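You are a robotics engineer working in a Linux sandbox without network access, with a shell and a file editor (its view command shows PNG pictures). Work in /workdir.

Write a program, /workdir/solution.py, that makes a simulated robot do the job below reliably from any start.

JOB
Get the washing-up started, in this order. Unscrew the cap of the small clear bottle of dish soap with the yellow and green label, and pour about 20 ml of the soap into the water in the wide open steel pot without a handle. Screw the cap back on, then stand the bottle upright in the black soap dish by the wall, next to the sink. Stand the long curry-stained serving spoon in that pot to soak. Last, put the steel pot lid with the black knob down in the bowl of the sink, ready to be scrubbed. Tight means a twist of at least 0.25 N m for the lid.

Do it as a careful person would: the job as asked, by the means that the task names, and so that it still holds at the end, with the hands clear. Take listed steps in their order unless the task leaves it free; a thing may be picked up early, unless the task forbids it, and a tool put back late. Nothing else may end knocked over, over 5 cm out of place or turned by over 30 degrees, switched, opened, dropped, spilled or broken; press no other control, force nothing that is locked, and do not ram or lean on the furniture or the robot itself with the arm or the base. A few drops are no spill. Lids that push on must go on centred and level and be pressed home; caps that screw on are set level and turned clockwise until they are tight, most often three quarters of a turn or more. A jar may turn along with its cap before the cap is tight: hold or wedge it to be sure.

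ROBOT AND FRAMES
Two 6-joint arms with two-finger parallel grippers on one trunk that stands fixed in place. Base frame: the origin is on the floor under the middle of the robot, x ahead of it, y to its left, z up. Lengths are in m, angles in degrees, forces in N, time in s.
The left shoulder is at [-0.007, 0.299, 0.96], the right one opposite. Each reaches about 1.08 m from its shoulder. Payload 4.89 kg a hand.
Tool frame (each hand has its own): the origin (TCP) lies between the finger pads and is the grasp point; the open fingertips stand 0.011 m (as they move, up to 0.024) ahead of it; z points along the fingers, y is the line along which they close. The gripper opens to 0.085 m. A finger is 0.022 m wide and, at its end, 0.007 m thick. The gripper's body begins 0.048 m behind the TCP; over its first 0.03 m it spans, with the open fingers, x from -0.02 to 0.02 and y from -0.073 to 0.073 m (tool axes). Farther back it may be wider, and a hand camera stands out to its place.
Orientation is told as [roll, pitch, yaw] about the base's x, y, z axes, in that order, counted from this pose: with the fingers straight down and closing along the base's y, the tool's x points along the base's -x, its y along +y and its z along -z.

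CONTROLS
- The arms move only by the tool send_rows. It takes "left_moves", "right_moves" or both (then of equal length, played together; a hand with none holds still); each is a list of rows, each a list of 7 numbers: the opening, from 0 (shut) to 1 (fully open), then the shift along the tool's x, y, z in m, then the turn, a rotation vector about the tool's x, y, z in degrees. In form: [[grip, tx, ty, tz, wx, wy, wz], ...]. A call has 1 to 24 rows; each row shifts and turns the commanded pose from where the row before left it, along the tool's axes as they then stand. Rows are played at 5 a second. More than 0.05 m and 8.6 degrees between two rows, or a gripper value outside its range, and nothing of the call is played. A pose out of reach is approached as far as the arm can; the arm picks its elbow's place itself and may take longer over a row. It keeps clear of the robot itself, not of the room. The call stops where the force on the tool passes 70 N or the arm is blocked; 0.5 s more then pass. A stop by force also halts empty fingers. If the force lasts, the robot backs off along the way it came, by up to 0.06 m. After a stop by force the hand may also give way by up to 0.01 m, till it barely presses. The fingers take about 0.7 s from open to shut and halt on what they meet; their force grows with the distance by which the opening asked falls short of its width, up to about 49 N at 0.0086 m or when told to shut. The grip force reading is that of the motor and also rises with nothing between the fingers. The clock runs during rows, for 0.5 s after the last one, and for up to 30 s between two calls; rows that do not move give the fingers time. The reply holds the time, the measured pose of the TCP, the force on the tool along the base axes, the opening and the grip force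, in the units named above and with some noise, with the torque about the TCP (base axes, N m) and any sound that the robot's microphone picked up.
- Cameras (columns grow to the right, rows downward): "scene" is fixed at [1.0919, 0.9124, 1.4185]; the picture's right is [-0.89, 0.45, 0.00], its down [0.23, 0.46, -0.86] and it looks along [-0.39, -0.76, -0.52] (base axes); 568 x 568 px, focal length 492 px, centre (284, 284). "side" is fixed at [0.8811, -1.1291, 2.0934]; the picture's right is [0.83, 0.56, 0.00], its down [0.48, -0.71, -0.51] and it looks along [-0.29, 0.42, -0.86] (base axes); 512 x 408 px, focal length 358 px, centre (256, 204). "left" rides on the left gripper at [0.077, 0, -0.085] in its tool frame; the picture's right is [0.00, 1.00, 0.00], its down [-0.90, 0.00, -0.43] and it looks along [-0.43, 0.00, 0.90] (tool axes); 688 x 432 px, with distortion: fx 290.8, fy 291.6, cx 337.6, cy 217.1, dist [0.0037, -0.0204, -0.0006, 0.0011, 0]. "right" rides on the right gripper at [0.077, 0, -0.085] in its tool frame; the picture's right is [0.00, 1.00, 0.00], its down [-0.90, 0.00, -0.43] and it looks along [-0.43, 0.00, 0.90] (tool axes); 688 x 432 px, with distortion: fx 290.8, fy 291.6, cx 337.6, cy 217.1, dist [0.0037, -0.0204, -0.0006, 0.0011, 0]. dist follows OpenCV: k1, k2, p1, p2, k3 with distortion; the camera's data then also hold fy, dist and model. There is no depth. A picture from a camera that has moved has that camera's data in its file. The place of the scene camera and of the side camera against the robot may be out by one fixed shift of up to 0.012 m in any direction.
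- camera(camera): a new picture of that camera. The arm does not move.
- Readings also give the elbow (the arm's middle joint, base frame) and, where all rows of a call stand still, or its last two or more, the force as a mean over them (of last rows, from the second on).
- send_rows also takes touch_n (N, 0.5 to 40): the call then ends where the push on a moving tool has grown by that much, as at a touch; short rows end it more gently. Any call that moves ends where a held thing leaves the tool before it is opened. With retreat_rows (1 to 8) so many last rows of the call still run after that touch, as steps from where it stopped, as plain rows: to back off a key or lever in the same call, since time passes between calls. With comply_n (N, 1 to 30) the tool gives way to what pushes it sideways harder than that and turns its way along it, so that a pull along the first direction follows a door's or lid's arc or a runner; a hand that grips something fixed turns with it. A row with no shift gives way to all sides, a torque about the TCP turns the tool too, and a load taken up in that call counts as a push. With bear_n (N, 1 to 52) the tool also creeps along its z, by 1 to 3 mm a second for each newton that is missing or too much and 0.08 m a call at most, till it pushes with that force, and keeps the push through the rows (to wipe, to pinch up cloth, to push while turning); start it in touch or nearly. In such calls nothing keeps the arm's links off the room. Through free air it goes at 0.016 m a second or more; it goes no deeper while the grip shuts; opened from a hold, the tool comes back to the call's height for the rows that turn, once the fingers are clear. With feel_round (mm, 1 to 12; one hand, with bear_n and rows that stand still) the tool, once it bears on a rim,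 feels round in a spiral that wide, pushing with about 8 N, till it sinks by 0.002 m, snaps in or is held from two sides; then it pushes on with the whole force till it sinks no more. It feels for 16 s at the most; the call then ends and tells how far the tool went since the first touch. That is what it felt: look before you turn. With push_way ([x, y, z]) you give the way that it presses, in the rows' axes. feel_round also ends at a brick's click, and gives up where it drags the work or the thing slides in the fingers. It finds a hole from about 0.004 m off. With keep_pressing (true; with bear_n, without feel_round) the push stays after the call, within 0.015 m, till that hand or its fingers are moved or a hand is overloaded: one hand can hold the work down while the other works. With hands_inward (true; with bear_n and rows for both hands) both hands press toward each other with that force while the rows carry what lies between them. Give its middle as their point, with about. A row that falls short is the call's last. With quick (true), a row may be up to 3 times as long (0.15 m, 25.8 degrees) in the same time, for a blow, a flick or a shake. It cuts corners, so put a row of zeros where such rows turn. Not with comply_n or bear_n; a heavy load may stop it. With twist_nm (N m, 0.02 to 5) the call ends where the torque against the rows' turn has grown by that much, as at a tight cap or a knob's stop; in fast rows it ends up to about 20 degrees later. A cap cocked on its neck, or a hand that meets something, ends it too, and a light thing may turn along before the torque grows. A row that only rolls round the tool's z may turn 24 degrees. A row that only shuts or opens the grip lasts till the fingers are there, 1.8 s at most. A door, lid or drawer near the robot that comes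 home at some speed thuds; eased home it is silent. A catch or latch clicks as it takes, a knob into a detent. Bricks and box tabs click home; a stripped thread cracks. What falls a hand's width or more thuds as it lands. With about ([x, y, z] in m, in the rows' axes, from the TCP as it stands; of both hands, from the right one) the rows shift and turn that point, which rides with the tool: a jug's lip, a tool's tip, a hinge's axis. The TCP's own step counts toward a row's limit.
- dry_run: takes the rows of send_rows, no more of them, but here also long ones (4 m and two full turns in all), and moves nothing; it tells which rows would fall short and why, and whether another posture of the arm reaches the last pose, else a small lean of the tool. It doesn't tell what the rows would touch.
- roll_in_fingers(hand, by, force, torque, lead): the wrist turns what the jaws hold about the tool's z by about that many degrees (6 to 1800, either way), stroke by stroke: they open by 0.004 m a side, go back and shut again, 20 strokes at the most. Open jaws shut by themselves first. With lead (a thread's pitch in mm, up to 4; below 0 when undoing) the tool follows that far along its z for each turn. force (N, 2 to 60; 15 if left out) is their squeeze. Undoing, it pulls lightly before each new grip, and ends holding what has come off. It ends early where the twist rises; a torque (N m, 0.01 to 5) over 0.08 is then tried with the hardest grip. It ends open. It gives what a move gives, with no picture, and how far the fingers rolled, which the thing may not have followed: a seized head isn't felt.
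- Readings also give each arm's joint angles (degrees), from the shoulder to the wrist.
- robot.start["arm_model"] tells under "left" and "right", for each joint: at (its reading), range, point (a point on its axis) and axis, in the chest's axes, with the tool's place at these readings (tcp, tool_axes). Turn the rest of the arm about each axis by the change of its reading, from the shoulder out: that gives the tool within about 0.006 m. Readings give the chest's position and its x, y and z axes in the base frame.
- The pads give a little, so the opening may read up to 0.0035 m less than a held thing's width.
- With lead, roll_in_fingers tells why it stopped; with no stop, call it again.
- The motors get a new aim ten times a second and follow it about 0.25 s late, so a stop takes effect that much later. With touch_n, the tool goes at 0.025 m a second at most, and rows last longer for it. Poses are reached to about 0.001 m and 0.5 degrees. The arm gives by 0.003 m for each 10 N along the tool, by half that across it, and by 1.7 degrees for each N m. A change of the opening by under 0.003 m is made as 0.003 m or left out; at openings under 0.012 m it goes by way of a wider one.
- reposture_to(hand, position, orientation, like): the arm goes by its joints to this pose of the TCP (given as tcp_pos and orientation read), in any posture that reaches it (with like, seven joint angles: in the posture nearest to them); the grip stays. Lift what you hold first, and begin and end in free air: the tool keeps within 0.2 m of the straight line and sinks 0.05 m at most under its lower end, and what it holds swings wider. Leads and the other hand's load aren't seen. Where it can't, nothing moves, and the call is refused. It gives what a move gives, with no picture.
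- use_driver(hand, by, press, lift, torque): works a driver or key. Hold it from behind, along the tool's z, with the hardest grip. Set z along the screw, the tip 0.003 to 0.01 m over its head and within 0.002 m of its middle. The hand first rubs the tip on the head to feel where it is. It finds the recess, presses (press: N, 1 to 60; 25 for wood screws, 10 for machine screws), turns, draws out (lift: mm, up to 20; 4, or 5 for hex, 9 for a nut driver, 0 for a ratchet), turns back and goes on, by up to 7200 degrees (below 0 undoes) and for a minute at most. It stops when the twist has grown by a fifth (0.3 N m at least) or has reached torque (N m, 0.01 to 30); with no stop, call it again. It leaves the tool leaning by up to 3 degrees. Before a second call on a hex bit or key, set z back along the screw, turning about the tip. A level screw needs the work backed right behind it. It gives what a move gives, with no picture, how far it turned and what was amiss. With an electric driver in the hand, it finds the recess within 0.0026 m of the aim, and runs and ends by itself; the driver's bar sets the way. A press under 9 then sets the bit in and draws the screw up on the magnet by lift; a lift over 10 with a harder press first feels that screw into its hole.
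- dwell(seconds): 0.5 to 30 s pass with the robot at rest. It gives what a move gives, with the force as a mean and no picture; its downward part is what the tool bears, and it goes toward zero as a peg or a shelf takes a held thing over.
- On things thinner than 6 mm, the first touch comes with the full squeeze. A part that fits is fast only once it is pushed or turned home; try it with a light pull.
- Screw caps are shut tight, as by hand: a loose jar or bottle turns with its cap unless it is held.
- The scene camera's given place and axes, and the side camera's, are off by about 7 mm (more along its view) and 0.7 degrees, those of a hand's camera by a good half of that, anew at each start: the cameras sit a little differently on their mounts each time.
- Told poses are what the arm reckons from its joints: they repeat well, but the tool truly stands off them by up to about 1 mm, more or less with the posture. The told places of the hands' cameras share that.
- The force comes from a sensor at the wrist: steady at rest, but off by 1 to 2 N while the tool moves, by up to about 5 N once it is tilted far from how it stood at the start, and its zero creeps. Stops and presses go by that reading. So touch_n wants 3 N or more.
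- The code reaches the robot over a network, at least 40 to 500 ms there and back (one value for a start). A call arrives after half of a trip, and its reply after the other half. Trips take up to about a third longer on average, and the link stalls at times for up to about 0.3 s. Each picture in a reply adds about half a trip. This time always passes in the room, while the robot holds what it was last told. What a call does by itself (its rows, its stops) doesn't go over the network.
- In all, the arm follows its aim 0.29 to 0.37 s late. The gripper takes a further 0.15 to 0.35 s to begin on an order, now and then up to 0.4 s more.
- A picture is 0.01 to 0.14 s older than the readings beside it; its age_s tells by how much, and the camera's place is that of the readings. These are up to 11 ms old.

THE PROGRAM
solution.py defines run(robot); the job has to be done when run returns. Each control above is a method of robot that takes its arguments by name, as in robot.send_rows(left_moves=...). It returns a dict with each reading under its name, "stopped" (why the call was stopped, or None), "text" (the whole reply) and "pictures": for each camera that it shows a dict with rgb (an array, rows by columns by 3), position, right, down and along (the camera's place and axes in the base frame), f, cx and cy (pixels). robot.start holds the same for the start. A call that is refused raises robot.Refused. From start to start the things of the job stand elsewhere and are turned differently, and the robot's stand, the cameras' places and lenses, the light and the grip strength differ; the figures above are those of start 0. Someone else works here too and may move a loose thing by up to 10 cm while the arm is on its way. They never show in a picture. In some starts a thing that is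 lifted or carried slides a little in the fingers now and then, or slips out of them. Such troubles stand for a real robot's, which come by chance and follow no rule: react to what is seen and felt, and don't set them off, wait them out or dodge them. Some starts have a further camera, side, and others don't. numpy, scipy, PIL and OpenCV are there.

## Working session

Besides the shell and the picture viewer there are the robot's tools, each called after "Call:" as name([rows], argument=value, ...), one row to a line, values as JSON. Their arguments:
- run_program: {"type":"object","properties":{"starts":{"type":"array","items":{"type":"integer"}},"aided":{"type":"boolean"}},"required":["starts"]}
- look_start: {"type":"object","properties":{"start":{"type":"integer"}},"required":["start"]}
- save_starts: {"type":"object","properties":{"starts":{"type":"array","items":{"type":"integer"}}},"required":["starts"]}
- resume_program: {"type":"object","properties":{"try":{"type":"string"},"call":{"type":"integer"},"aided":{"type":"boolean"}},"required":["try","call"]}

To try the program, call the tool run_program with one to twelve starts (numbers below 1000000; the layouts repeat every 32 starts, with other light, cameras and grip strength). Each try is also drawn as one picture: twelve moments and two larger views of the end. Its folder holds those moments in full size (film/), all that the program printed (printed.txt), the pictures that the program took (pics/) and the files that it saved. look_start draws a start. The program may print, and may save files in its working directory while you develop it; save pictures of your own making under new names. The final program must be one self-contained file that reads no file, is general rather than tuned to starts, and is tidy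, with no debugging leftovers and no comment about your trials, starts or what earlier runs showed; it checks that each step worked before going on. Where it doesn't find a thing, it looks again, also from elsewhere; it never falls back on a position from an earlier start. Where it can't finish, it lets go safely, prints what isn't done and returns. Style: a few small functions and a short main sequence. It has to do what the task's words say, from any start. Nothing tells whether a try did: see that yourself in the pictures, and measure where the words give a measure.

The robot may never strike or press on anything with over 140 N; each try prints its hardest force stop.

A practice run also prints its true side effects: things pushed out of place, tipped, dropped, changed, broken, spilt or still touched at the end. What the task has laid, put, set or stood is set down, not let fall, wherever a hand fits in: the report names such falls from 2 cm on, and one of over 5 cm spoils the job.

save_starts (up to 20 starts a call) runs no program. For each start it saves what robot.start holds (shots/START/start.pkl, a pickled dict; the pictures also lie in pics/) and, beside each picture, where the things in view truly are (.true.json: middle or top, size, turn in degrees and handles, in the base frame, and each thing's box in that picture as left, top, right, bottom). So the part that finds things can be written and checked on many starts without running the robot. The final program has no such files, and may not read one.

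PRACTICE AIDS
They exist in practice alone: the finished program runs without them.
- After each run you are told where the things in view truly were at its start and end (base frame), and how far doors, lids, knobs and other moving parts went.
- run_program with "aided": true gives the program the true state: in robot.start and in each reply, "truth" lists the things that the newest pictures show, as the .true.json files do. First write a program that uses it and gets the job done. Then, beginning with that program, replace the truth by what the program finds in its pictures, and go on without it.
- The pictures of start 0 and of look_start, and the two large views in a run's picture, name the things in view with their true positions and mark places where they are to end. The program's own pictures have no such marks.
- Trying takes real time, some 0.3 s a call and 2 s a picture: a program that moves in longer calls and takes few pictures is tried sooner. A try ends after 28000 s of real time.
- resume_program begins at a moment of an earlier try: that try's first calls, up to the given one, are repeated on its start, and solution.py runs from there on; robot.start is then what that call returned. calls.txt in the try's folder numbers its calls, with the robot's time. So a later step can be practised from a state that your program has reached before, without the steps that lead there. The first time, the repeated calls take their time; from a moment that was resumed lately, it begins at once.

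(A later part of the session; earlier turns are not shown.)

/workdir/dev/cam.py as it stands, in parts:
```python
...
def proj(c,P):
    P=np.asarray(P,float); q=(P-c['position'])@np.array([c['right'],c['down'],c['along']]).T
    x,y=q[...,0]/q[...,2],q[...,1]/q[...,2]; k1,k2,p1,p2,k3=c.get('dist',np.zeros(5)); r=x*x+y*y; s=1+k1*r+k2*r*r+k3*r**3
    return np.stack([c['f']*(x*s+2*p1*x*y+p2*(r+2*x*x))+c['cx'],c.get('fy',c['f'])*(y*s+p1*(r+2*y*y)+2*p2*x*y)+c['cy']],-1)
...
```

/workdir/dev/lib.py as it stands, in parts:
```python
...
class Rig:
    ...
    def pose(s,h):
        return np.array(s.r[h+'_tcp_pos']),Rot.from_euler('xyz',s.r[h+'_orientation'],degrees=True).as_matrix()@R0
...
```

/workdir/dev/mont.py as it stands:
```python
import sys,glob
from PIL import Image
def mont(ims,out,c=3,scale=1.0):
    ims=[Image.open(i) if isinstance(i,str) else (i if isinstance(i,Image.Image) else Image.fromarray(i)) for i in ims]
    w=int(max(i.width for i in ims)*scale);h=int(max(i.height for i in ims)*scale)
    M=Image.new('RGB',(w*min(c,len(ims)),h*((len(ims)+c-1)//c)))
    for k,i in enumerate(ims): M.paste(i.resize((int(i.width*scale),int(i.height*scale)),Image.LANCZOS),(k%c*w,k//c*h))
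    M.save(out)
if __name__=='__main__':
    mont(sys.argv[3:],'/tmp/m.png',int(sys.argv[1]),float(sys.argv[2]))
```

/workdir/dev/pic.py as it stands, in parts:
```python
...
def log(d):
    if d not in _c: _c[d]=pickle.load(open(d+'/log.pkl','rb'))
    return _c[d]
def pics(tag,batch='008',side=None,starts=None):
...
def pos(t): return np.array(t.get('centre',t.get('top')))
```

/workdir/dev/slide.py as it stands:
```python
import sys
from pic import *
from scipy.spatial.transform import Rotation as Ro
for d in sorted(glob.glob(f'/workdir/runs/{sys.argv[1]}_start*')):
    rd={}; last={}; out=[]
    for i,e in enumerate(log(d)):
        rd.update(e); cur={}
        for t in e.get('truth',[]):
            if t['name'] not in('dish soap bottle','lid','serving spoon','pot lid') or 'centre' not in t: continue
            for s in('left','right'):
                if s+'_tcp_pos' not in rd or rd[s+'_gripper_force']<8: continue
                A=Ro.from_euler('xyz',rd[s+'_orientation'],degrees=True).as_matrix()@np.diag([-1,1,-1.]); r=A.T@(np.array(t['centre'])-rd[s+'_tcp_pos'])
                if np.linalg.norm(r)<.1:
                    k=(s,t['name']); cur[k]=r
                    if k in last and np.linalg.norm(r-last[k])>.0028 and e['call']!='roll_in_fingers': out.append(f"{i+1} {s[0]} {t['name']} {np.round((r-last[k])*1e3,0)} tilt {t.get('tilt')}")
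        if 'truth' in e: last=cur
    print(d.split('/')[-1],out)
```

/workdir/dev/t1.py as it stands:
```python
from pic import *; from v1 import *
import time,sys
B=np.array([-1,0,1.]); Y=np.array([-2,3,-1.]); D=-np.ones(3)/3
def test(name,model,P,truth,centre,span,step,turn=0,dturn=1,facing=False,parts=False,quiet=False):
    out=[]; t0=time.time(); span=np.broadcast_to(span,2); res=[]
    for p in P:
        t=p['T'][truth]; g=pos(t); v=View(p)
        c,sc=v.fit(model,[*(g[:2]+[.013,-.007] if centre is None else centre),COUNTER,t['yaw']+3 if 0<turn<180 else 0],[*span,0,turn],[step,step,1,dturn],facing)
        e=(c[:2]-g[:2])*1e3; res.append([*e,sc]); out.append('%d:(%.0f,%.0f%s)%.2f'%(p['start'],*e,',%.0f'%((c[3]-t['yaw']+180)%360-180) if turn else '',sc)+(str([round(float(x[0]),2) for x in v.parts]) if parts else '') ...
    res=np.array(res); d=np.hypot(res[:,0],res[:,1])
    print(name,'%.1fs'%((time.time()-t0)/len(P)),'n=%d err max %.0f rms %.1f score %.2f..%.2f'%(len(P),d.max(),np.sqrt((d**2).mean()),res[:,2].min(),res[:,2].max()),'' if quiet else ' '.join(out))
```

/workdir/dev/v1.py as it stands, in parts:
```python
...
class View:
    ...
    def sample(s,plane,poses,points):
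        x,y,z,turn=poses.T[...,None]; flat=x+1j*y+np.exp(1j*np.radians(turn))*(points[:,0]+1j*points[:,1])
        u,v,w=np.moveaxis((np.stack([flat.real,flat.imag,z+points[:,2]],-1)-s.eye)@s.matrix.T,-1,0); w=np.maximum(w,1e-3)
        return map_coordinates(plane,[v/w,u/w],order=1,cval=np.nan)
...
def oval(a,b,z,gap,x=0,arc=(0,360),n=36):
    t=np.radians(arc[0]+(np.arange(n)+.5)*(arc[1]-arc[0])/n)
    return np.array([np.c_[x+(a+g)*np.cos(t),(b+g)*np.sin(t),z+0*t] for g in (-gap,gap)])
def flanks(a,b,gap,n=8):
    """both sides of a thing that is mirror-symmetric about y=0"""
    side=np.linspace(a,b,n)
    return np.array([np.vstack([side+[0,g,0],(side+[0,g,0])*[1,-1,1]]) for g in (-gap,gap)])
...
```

View /tmp/m.png

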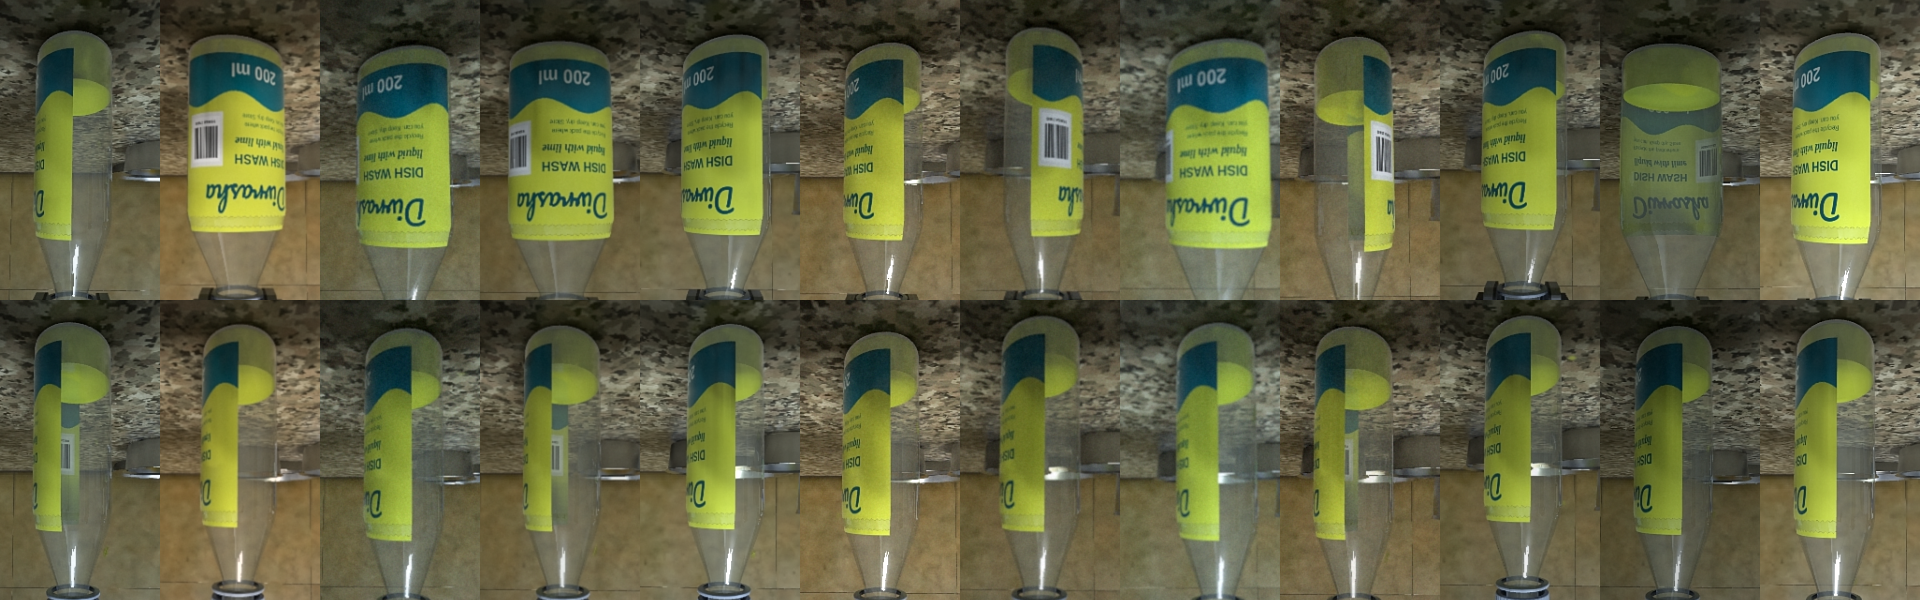

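```bash
cd /workdir/dev; for s in 26 23 19 6; do echo == $s; grep -A16 "spoon hover" ../runs/008_start$s/log.txt | grep -v PIC | cut -c1-120; python3 -c "
from pic import *
for p in pics('spoon hover|spoon near|spoon held',starts=[$s]): print(p['tag'],p['rd']['left_tcp_pos'],p['rd']['left_orientation'],p['rd']['left_joint angles'],p['rd']['left_gripper_force'])"; done
python3 -c "
from pic import *
P=pics('spoon held|spoon in|spoon left',starts=[26,23,19,0]); mont([p['rgb'] for p in P],'/tmp/m.png',6,.46)"
```

```text
== 26
None
spoon w 0.0127
  rel serving spoon [-0.0278 -0.0005  0.0157] yaw 99.0 tilt 14 [0.842, 0.88] w 0.0127
  rel serving spoon [-0.0261 -0.0009  0.0345] yaw 98.0 tilt 29 [0.924, 1.065] w 0.0127
SHORT left [0.8635 0.0734 1.1   ] [0.8506 0.1491 1.0969]
  rel serving spoon [-0.026  -0.0014  0.0348] yaw 88.0 tilt 29 [0.991, 1.132] w 0.0127
stop 259.0 left send_rows stopped in row 3 (left hand): the force on the tool changed by as much as was asked; the comma
spoon set [0.0007 0.0007 0.0139]
  rel serving spoon [-0.0281 -0.005   0.0235] yaw 78.0 tilt 95 [0.839, 1.062] w 0.0029
stop 260.8 left send_rows stopped in row 6 (left hand): the force on the tool changed by as much as was asked; the comma
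rim [0.8639 0.0671 0.9793] [-0.3 34.1 89.3]
  rel serving spoon [-0.028  -0.0049  0.0237] yaw 78.0 tilt 95 [0.839, 1.05] w 0.0029
spoon hover [0.8224, 0.4759, 0.9999] [0.2, 0.0, 99.7] [-14.3, 38.5, 0.0, 58.9, 97.2, 90.0, 85.5] 0.0
spoon near [0.823, 0.4765, 0.9053] [-0.3, 0.0, 100.1] [-14.3, 41.7, 0.0, 67.9, 109.8, 90.0, 85.8] 0.1
spoon held [0.7935, 0.5242, 1.0295] [-0.3, 0.1, 100.1] [-18.6, 33.9, 0.0, 62.1, 96.4, 89.8, 81.6] 44.6
== 23
None
spoon w 0.013
  rel serving spoon [-0.0277 -0.0013  0.015 ] yaw -169.0 tilt 10 [0.845, 0.877] w 0.013
  rel serving spoon [-0.0269 -0.0011  0.0152] yaw -169.0 tilt 10 [0.999, 1.031] w 0.013
  rel serving spoon [-0.0276 -0.0013  0.0155] yaw -121.0 tilt 9 [1.07, 1.101] w 0.013
stop 246.5 left send_rows stopped in row 16 (left hand): the force on the tool changed by as much as was asked; the comm
spoon set [ 0.0007 -0.0001 -0.0161]
  rel serving spoon [-0.0263 -0.0054  0.0071] yaw -129.0 tilt 93 [0.845, 1.023] w 0.0025
stop 247.6 left send_rows stopped in row 3 (left hand): the force on the tool changed by as much as was asked; the comma
rim [0.7497 0.1042 0.9563] [   0.2   36.9 -119. ]
  rel serving spoon [-0.0262 -0.0052  0.0069] yaw -129.0 tilt 92 [0.847, 1.022] w 0.0025
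spoon hover [0.7261, 0.2657, 0.9993] [-0.3, -0.1, -166.9] [1.8, 26.9, 0.0, 77.5, 104.2, 90.2, -165.0] 0.1
spoon near [0.7258, 0.2651, 0.9055] [-0.1, 0.1, -166.9] [1.8, 31.2, 0.0, 85.5, 116.8, 90.1, -165.1] 0.0
spoon held [0.7254, 0.266, 1.0303] [-0.1, 0.2, -166.8] [1.8, 25.6, 0.0, 74.8, 100.6, 90.1, -165.0] 39.9
== 19
None
spoon w 0.0132
  rel serving spoon [-0.0275  0.      0.0151] yaw 68.0 tilt 0 [0.85, 0.872] w 0.0132
  rel serving spoon [-0.0269  0.0003  0.0184] yaw 69.0 tilt 5 [0.99, 1.033] w 0.0132
  rel serving spoon [-0.0273  0.0009  0.0173] yaw 87.0 tilt 5 [1.06, 1.103] w 0.0132
spoon set [-0.0002  0.0005 -0.0145]
  rel serving spoon [-0.027   0.0006  0.0137] yaw 87.0 tilt 36 [0.841, 1.019] w 0.0132
stop 241.6 left send_rows stopped in row 3 (left hand): the force on the tool changed by as much as was asked; the comma
rim [0.7957 0.0373 0.9548] [-0.1 36.7 86.1]
  rel serving spoon [-0.027   0.0007  0.0133] yaw 87.0 tilt 35 [0.842, 1.014] w 0.0132
  rel serving spoon [-0.0271  0.001   0.0843] yaw 87.0 tilt 34 [0.842, 1.012] w 0.0355
spoon hover [0.7794, 0.3455, 0.999] [0.4, -0.1, 67.9] [-4.7, 32.5, 0.0, 68.9, 101.0, 90.2, 63.3] 0.0
spoon near [0.7801, 0.3453, 0.9047] [-0.1, 0.0, 67.8] [-4.7, 36.3, 0.0, 77.2, 113.6, 89.9, 63.1] 0.0
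spoon held [0.7791, 0.345, 1.0294] [-0.1, 0.1, 67.8] [-4.8, 31.4, 0.0, 66.2, 97.6, 89.8, 63.1] 52.3
== 6
None
spoon w 0.0132
  rel serving spoon [-0.0283 -0.0003  0.015 ] yaw 121.0 tilt 0 [0.85, 0.872] w 0.0132
stop 277.8 left send_rows stopped in row 6 (left hand): the held thing left the tool; the commanded pose is now the meas
!llow([(s.pos if p is None else p, s.axes if R is None else R)],**k)
                                          ~~~~~~~~^^^^^^^^^^^^^^^^^^^^^^^^^^^^^^^^^^^^^^^^^^^^^^^^^^^^^^^^^^^^^^^
  File "solution.py", line 40, in follow
    r=s.send(rows,**k)
  File "solution.py", line 32, in send
    if r['stopped'] and 'touch_n' not in k and 'twist_nm' not in k: raise Trouble(r['stopped'])
                                                                    ^^^^^^^^^^^^^^^^^^^^^^^^^^^
<run_path>.Trouble: stopped in row 6 (left hand): the held thing left the tool; the commanded pose is now the measured o

spoon hover [0.7308, 0.4496, 0.9992] [0.0, 0.1, 121.0] [-14.1, 25.0, 0.0, 80.3, 105.3, 89.9, 106.9] 0.1
spoon near [0.7303, 0.4505, 0.9061] [0.0, 0.1, 120.9] [-14.1, 29.6, 0.0, 87.9, 117.6, 89.9, 106.7] 0.1
```

View /tmp/m.png

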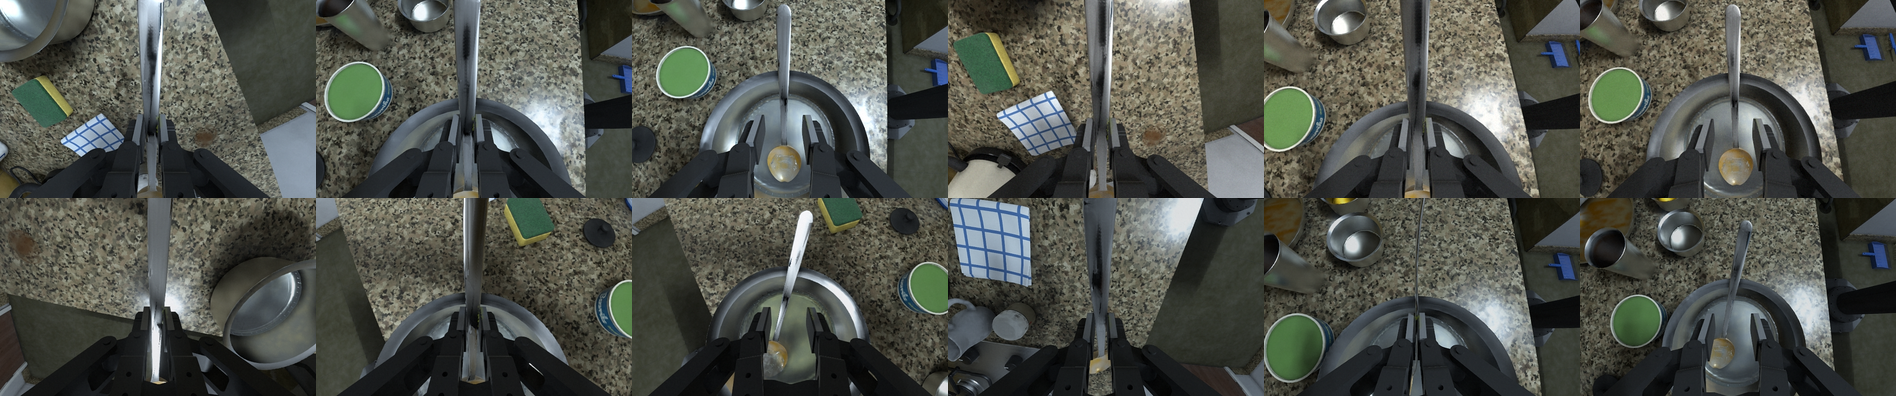

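```bash
cd /workdir/dev; cat > moved.py <<'E'
import sys
from pic import *
for d in sorted(glob.glob(f'/workdir/runs/{sys.argv[1]}_start*')):
    rd={}; last={}
    for i,e in enumerate(log(d)):
        prev=dict(rd); rd.update(e)
        for t in e.get('truth',[]):
            n=t['name']; c=pos(t) if ('centre' in t or 'top' in t) else None
            if c is None: continue
            k=(n,'centre' in t)
            if k in last and n!='lid':
                c0,y0=last[k]; dist=np.linalg.norm(c-c0)
                held=any(r.get(s+'_gripper_force',0)>8 and np.linalg.norm(np.array(r[s+'_tcp_pos'])-cc)<.11 for s in('left','right') for r,cc in ((rd,c),(prev,c0)))
                if dist>0.006 and not held:
                    s=min(('left','right'),key=lambda s:np.linalg.norm(np.array(rd.get(s+'_tcp_pos',[9,9,9]))-c0))
                    print(d.split('/')[-1],i+1,n,c-c0,'yaw',y0,t.get('yaw'),s,'tcp-thing before',np.array(prev[s+'_tcp_pos'])-c0,'after',np.array(rd[s+'_tcp_pos'])-c0,e['stack'][2:5])
            last[k]=(c,t.get('yaw'))
E
python3 moved.py 008; python3 - <<'E'
from pic import *
for e in log('/workdir/runs/008_start26')[97:105]:
    t=[t for t in e['truth'] if t['name']=='serving spoon'][0]; print(e['call'],e.get('clock'),e.get('left_tcp_pos'),e.get('left_width'),e.get('left_wrist_force'),t['centre'],t['yaw'],t['tilt'],e.get('sound'))
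print(e.keys())
E
```

```text
008_start26 99 serving spoon [-0.029  0.048  0.   ] yaw 100.0 101.0 left tcp-thing before [ 0.0044 -0.0281  0.1389] after [ 0.005  -0.0275  0.0443] ['follow', 'move', 'run']
camera None None None None [0.818, 0.504, 0.861] 100.0 0 None
send_rows 242.6 [0.823, 0.4765, 0.9053] 0.0473 [-0.2, 0.5, 0.7] [0.789, 0.552, 0.861] 101.0 11 None
camera None None None None [0.788, 0.552, 0.861] 101.0 14 None
send_rows 244.3 [0.7937, 0.5245, 0.8898] 0.0473 [-0.1, 0.2, 0.5] [0.788, 0.552, 0.861] 101.0 14 None
send_rows 245.9 [0.7935, 0.5245, 0.8767] 0.0473 [-0.2, 0.5, 0.2] [0.788, 0.552, 0.861] 101.0 14 None
send_rows 248.1 [0.7934, 0.5245, 0.8767] 0.0127 [-0.4, 0.8, 0.6] [0.789, 0.552, 0.861] 99.0 14 None
send_rows 250.1 [0.7935, 0.5242, 1.0295] 0.0127 [-0.5, 0.5, -1.7] [0.79, 0.55, 0.995] 98.0 29 None
camera None None None None [0.79, 0.55, 0.995] 98.0 29 None
dict_keys(['stopped', 'text', 'taken', 'truth', 'call', 'args', 'stack', 'wall'])
```

```bash
cd /workdir/dev; cat > t6.py <<'E'
from t1 import *
TEAL=np.array([-1,1,0.])
def label_yaw(v,b):
    ys=np.arange(-.05,.05,.0005); pts=np.array([[-.02,y,z] for z in np.arange(.005,.04,.003) for y in ys])
    teal=(v.sample(v.colours@np.float32(TEAL),np.array([[*b[:2],COUNTER,0]]),pts).reshape(-1,len(ys))>0.6).any(0)
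    w=teal.sum()*.0005; yaw=np.degrees(np.arcsin(np.clip((.0195-w)/.031,-1,1))) if w>.001 else 90
    return (yaw if ys@teal<=0 else 180-yaw),w
def band(z0,a=.029,b=.0215):
    lo,hi=oval(a,b,z0-.002,0,arc=(182,240),n=10)[0],oval(a,b,z0+.002,0,arc=(182,240),n=10)[0]
    i,o=flanks([-.029,0,z0+.004],[-.029,0,z0+.018],.0015,5)[:,:5]
    s_i,s_o=flanks([-.004,b,z0+.004],[-.004,b,z0+.018],.0015,5)[:,5:]
    return [(hi,lo,TEAL*1.5),(np.vstack([i,s_i]),np.vstack([o,s_o]),TEAL*1.5)]
def soap(a=.028,b=.0205,k=1.): return [(*oval(a,b,0,.003,arc=(25,160),n=24),np.array([0,2,-1.])*k)]
if __name__=='__main__':
    for p in pics('yaw0'):
        t=p['T']['dish soap bottle']; y,w=label_yaw(View(p),t['centre']); print('%d>%.0f'%(t['yaw'],y),end=' ')
    print()
    for p in pics('yaw1|capped'):
        t=p['T']['dish soap bottle']; y,w=label_yaw(View(p),t['centre']); print('%d>%.0f'%(t['yaw'],y),end=' ')
    print()
    for z0 in (.008,.010,.012):
        E=[]
        for p in pics('yaw1|capped'):
            t=p['T']['dish soap bottle']; v=View(p); zb=t['foot_top_z'][0]
            c,sc=v.fit(band(z0),[.71,-.28,zb,0],[.024,.024,0,24],[.002,.002,1,4]); E.append([*(c[:2]-t['centre'][:2])*1e3,c[3]-t['yaw'],sc])
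        E=np.array(E); print(z0,E.mean(0),E.std(0),'diff',(E[1::2]-E[::2]).mean(0),(E[1::2]-E[::2]).std(0),E[:,3].min())
E
python3 t6.py
```

```text
-2>7 -117>-55 -54>229 -95>252 -41>210 -23>-9 -166>182 -64>249 171>164 -36>207 84>90 -37>-30 
0>10 8>18 0>12 -2>11 0>7 -9>0 0>9 9>16 0>10 -11>1 0>10 -12>1 -1>8 -6>4 0>174 -1>175 6>15 6>14 0>10 -9>2 0>9 -12>1 0>8 -4>5 
0.008 [1.5558 2.5351 5.9434 0.6626] [3.7838 4.2834 2.2996 0.0567] diff [-0.6847  1.0217  1.3469  0.021 ] [0.9024 1.1243 2.3239 0.0575] 0.5566996335983276
0.01 [-1.9027  2.7969  6.4186  0.6566] [3.6777 4.2009 2.329  0.0589] diff [-0.566   1.0438  1.3719  0.0207] [0.891  1.0312 2.2369 0.0578] 0.5455471277236938
0.012 [-5.3404  3.0561  6.8808  0.6502] [3.5859 4.09   2.3144 0.0597] diff [-0.5748  1.1095  1.4776  0.0194] [0.8102 0.8578 2.0457 0.057 ] 0.5388751029968262
```

```bash
cd /workdir/dev; cat >> t1.py <<'E'
def overlay(p,model,pose,box,k=4):
    im=p['rgb'][box[1]:box[3],box[0]:box[2]].astype(float); im=cv2.resize(np.clip(im/np.percentile(im,98)*235,0,255).astype('uint8'),None,fx=k,fy=k,interpolation=cv2.INTER_CUBIC)
    a=np.radians(pose[3]); R=np.array([[np.cos(a),-np.sin(a),0],[np.sin(a),np.cos(a),0],[0,0,1]])
    for part in model:
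        for pts,col in zip(part[:2],((255,0,0),(0,0,255))):
            for u,v in proj(p,pts@R.T+pose[:3]): cv2.circle(im,(int((u-box[0]+.5)*k),int((v-box[1]+.5)*k)),1,col,-1)
    return im
E
python3 - <<'E'
from t6 import *
ims=[]
for p in pics('yaw1|capped',starts=[0,3,14,17,26]):
    t=p['T']['dish soap bottle']; v=View(p); zb=t['foot_top_z'][0]
    c,sc=v.fit(band(.009),[.71,-.28,zb,0],[.024,.024,0,24],[.002,.002,1,4])
    l,s2=v.fit(soap(),c+[0,0,.035,0],[0,0,.03,0],[1,1,.001,1]); print(p['start'],t['yaw'],c,round(sc,2),round((l[2]-zb)*1e3,1),round(s2,2))
    m=band(.009)+[(i+[0,0,l[2]-c[2]],o+[0,0,l[2]-c[2]]) for i,o,_ in soap()]
    ims.append(overlay(p,m,c,(288,45,384,165)))
mont(ims,'/tmp/m.png',5,1)
E
```

```text
0 0.0 [ 0.7076 -0.2829  0.854   5.7864] 0.67 23.4 0.66
0 8.0 [ 0.7094 -0.2837  0.85   10.8653] 0.57 19.9 0.7
3 0.0 [ 0.7076 -0.2793  0.854   6.2408] 0.64 24.1 0.62
3 -2.0 [ 0.7081 -0.2798  0.85    5.3602] 0.67 18.9 0.55
14 -1.0 [ 0.7067 -0.2756  0.853   5.9094] 0.6 19.3 0.58
14 -6.0 [ 0.7045 -0.2755  0.85    1.9691] 0.69 16.5 0.5
17 0.0 [ 0.7098 -0.269   0.854   6.1114] 0.69 23.7 0.71
17 -1.0 [ 0.7098 -0.2678  0.85    5.7583] 0.69 18.5 0.68
26 0.0 [ 0.7154 -0.2817  0.854   3.6885] 0.73 20.8 0.71
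26 -12.0 [ 0.7123 -0.2816  0.85   -4.1696] 0.71 17.2 0.64
```

View /tmp/m.png

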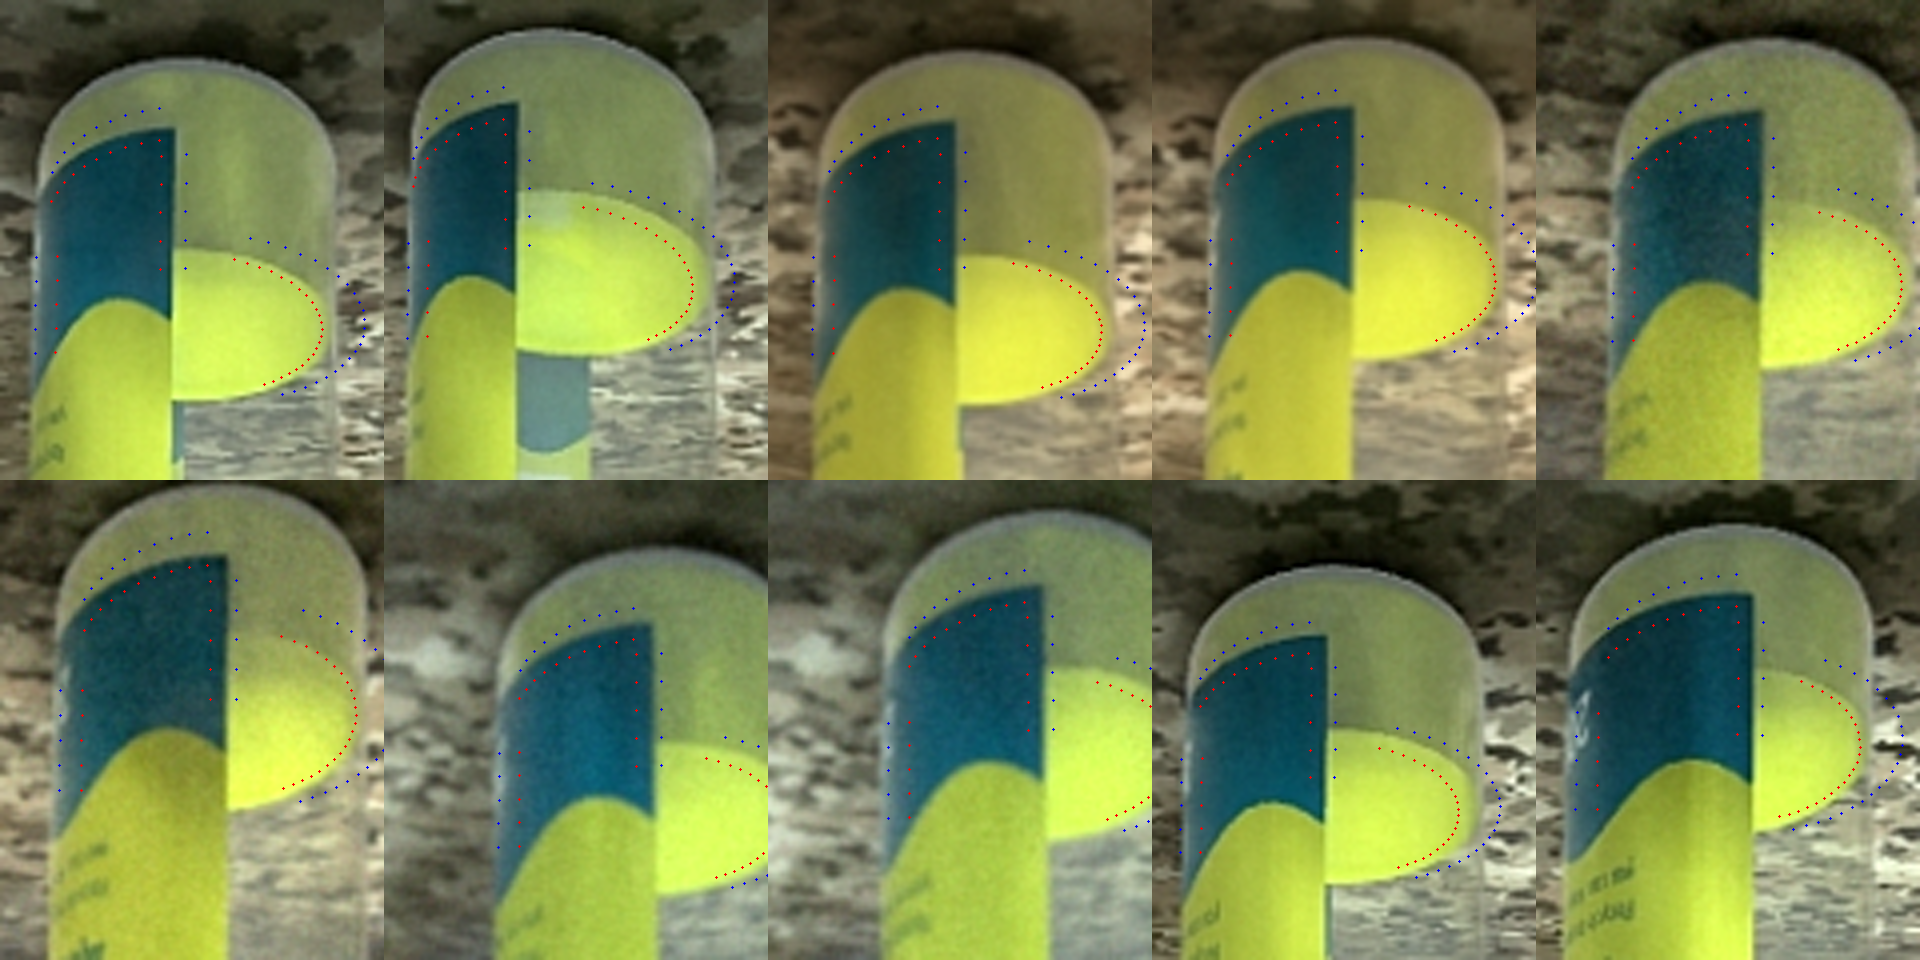

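```bash
cd /workdir/dev
cat > t7.py <<'E'
from t1 import *
G=.0025
BOT=[(*np.hstack([oval(.0145,.0145,.163,G,arc=(-110,110),n=16),oval(.0145,.0145,.142,G,arc=(110,250),n=8),flanks([0,.0145,.144],[0,.0145,.156],G,3)]),[-6,0,7]),(*flanks([0,.027,.015],[0,.027,.085],.015,6),Y*3,1.2)]
for tag in ('cap hover','cap at','cap set'):
    P=[p for p in pics(tag) if p['n']>30]; test(tag,BOT,P,'dish soap bottle',None,.12,.003,facing=True)
print([round(np.degrees(np.arccos(np.cos(np.radians(p['rd']['right_orientation'][0]))*np.cos(np.radians(p['rd']['right_orientation'][1]))))) for p in P])
KN=(*oval(.0195,.0195,.052,.004,arc=(-120,120),n=20),D*2)
for tag in ('lid survey','lid hover','lid at'):
    test(tag+' knob',[KN],pics(tag),'pot lid',None,.12,.004,facing=True,quiet=True)
    test(tag+' both',[KN,(*oval(.108,.108,.004,.007,n=48),B*12,1.5)],pics(tag),'pot lid',None,.12,.004,facing=True,quiet=True)
test('false',[KN,(*oval(.108,.108,.004,.007,n=48),B*12,1.5)],pics('survey'),'pot lid',(.8,.2),.3,.004,facing=True,quiet=True)
K2=(KN[0]-[0,0,.17],KN[1]-[0,0,.17],KN[2])
test('in sink',[K2],pics('lid end'),'pot lid',None,.05,.004,facing=True)
test('empty sink',[K2],pics('sink'),'sink',None,.05,.004,facing=True)
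m=oval(.0127,.0127,.139,0,n=24)[0]; io=oval(.0127,.0127,.139,.003,n=24)
COL=[(np.vstack([m,m]),np.vstack(io),[-3,0,5])]
test('collar',COL,pics('neck'),'dish soap bottle',None,.03,.001)
test('collar false',COL,pics('W hover'),'dish soap bottle',None,.03,.001,quiet=True)
BOWL=[(*oval(.028,.028,.025,.011,n=20),-B*4)]
for tag in ('spoon left','spoon end','survey2'): test(tag,BOWL,pics(tag),'rice pot',None,.07,.006)
E
python3 t7.py
```

```text
cap hover 0.0s n=12 err max 79 rms 32.1 score 0.39..0.93 0:(1,2)0.93 3:(79,1)0.48 5:(1,2)0.57 6:(3,1)0.72 9:(15,-4)0.45 12:(13,-2)0.46 14:(31,3)0.50 17:(-0,-3)0.39 19:(11,3)0.45 23:(57,-0)0.57 26:(5,1)0.59 30:(36,6)0.44
cap at 0.0s n=12 err max 39 rms 20.3 score 0.53..0.85 0:(8,2)0.85 3:(12,-5)0.62 5:(18,5)0.58 6:(-7,1)0.58 9:(18,-3)0.56 12:(22,-3)0.55 14:(15,2)0.60 17:(39,1)0.53 19:(35,8)0.57 23:(12,4)0.63 26:(-10,3)0.61 30:(13,3)0.59
cap set 0.0s n=12 err max 80 rms 45.7 score 0.44..0.83 0:(5,-5)0.83 3:(10,-41)0.46 5:(3,-5)0.60 6:(3,-10)0.75 9:(11,-54)0.60 12:(12,-56)0.61 14:(15,-57)0.57 17:(5,-25)0.44 19:(18,-36)0.49 23:(24,-76)0.56 26:(9,-17)0.61 30:(21,-62)0.52
[30, 65, 55, 50, 65, 65, 65, 65, 65, 65, 55, 65]
lid survey knob 0.0s n=11 err max 58 rms 24.1 score 0.75..0.99 
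lid survey both 0.0s n=11 err max 8 rms 5.4 score 0.81..0.99 
lid hover knob 0.0s n=11 err max 6 rms 3.8 score 0.81..0.99 
lid hover both 0.0s n=11 err max 6 rms 3.8 score 0.86..0.99 
lid at knob 0.0s n=11 err max 8 rms 4.8 score 0.81..0.99 
lid at both 0.0s n=11 err max 6 rms 4.1 score 0.82..0.99 
false 0.2s n=24 err max 1567 rms 1255.4 score 0.36..0.47 
in sink 0.0s n=10 err max 6 rms 3.7 score 0.98..1.00 0:(2,-2)0.99 3:(-5,-3)0.99 5:(2,5)0.99 9:(-3,1)0.99 12:(-2,-0)1.00 14:(2,-0)0.99 17:(-3,2)0.98 23:(3,0)0.99 26:(4,1)0.99 30:(3,-2)0.99
empty sink 0.0s n=11 err max 35 rms 18.9 score 0.43..0.52 0:(3,-12)0.52 3:(-14,4)0.52 5:(17,25)0.51 9:(-5,6)0.46 12:(4,1)0.45 14:(8,7)0.43 17:(13,30)0.48 19:(4,10)0.44 23:(8,4)0.44 26:(-4,2)0.52 30:(12,33)0.49
collar 0.0s n=12 err max 5 rms 3.5 score 0.82..0.97 0:(2,2)0.96 3:(3,-4)0.94 5:(-4,4)0.82 6:(-0,1)0.97 9:(-0,-4)0.96 12:(-1,-1)0.97 14:(0,1)0.97 17:(-2,-4)0.88 19:(-3,2)0.86 23:(-1,4)0.96 26:(-1,3)0.95 30:(2,2)0.96
collar false 0.0s n=12 err max 35 rms 14.6 score 0.25..0.29 
spoon left 0.0s n=11 err max 36 rms 29.4 score 0.69..0.91 0:(0,26)0.91 3:(-22,24)0.86 5:(-3,30)0.91 9:(-3,24)0.91 12:(-2,25)0.91 14:(-7,-21)0.89 17:(2,-33)0.87 19:(-2,30)0.90 23:(-26,-12)0.69 26:(26,20)0.90 30:(-10,35)0.86
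spoon end 0.0s n=11 err max 43 rms 26.8 score 0.64..0.84 0:(5,14)0.82 3:(-21,25)0.79 5:(13,17)0.80 9:(6,24)0.80 12:(11,17)0.82 14:(-13,-25)0.78 17:(-7,-20)0.78 19:(13,6)0.79 23:(-36,-18)0.64 26:(43,3)0.84 30:(-15,5)0.84
survey2 0.0s n=12 err max 106 rms 65.6 score 0.15..0.42 0:(47,-4)0.27 3:(-58,47)0.29 5:(55,-7)0.32 6:(-41,53)0.25 9:(44,-3)0.29 12:(-47,65)0.31 14:(42,-5)0.15 17:(56,3)0.34 19:(42,62)0.27 23:(83,65)0.42 26:(-46,18)0.22 30:(11,61)0.36
```

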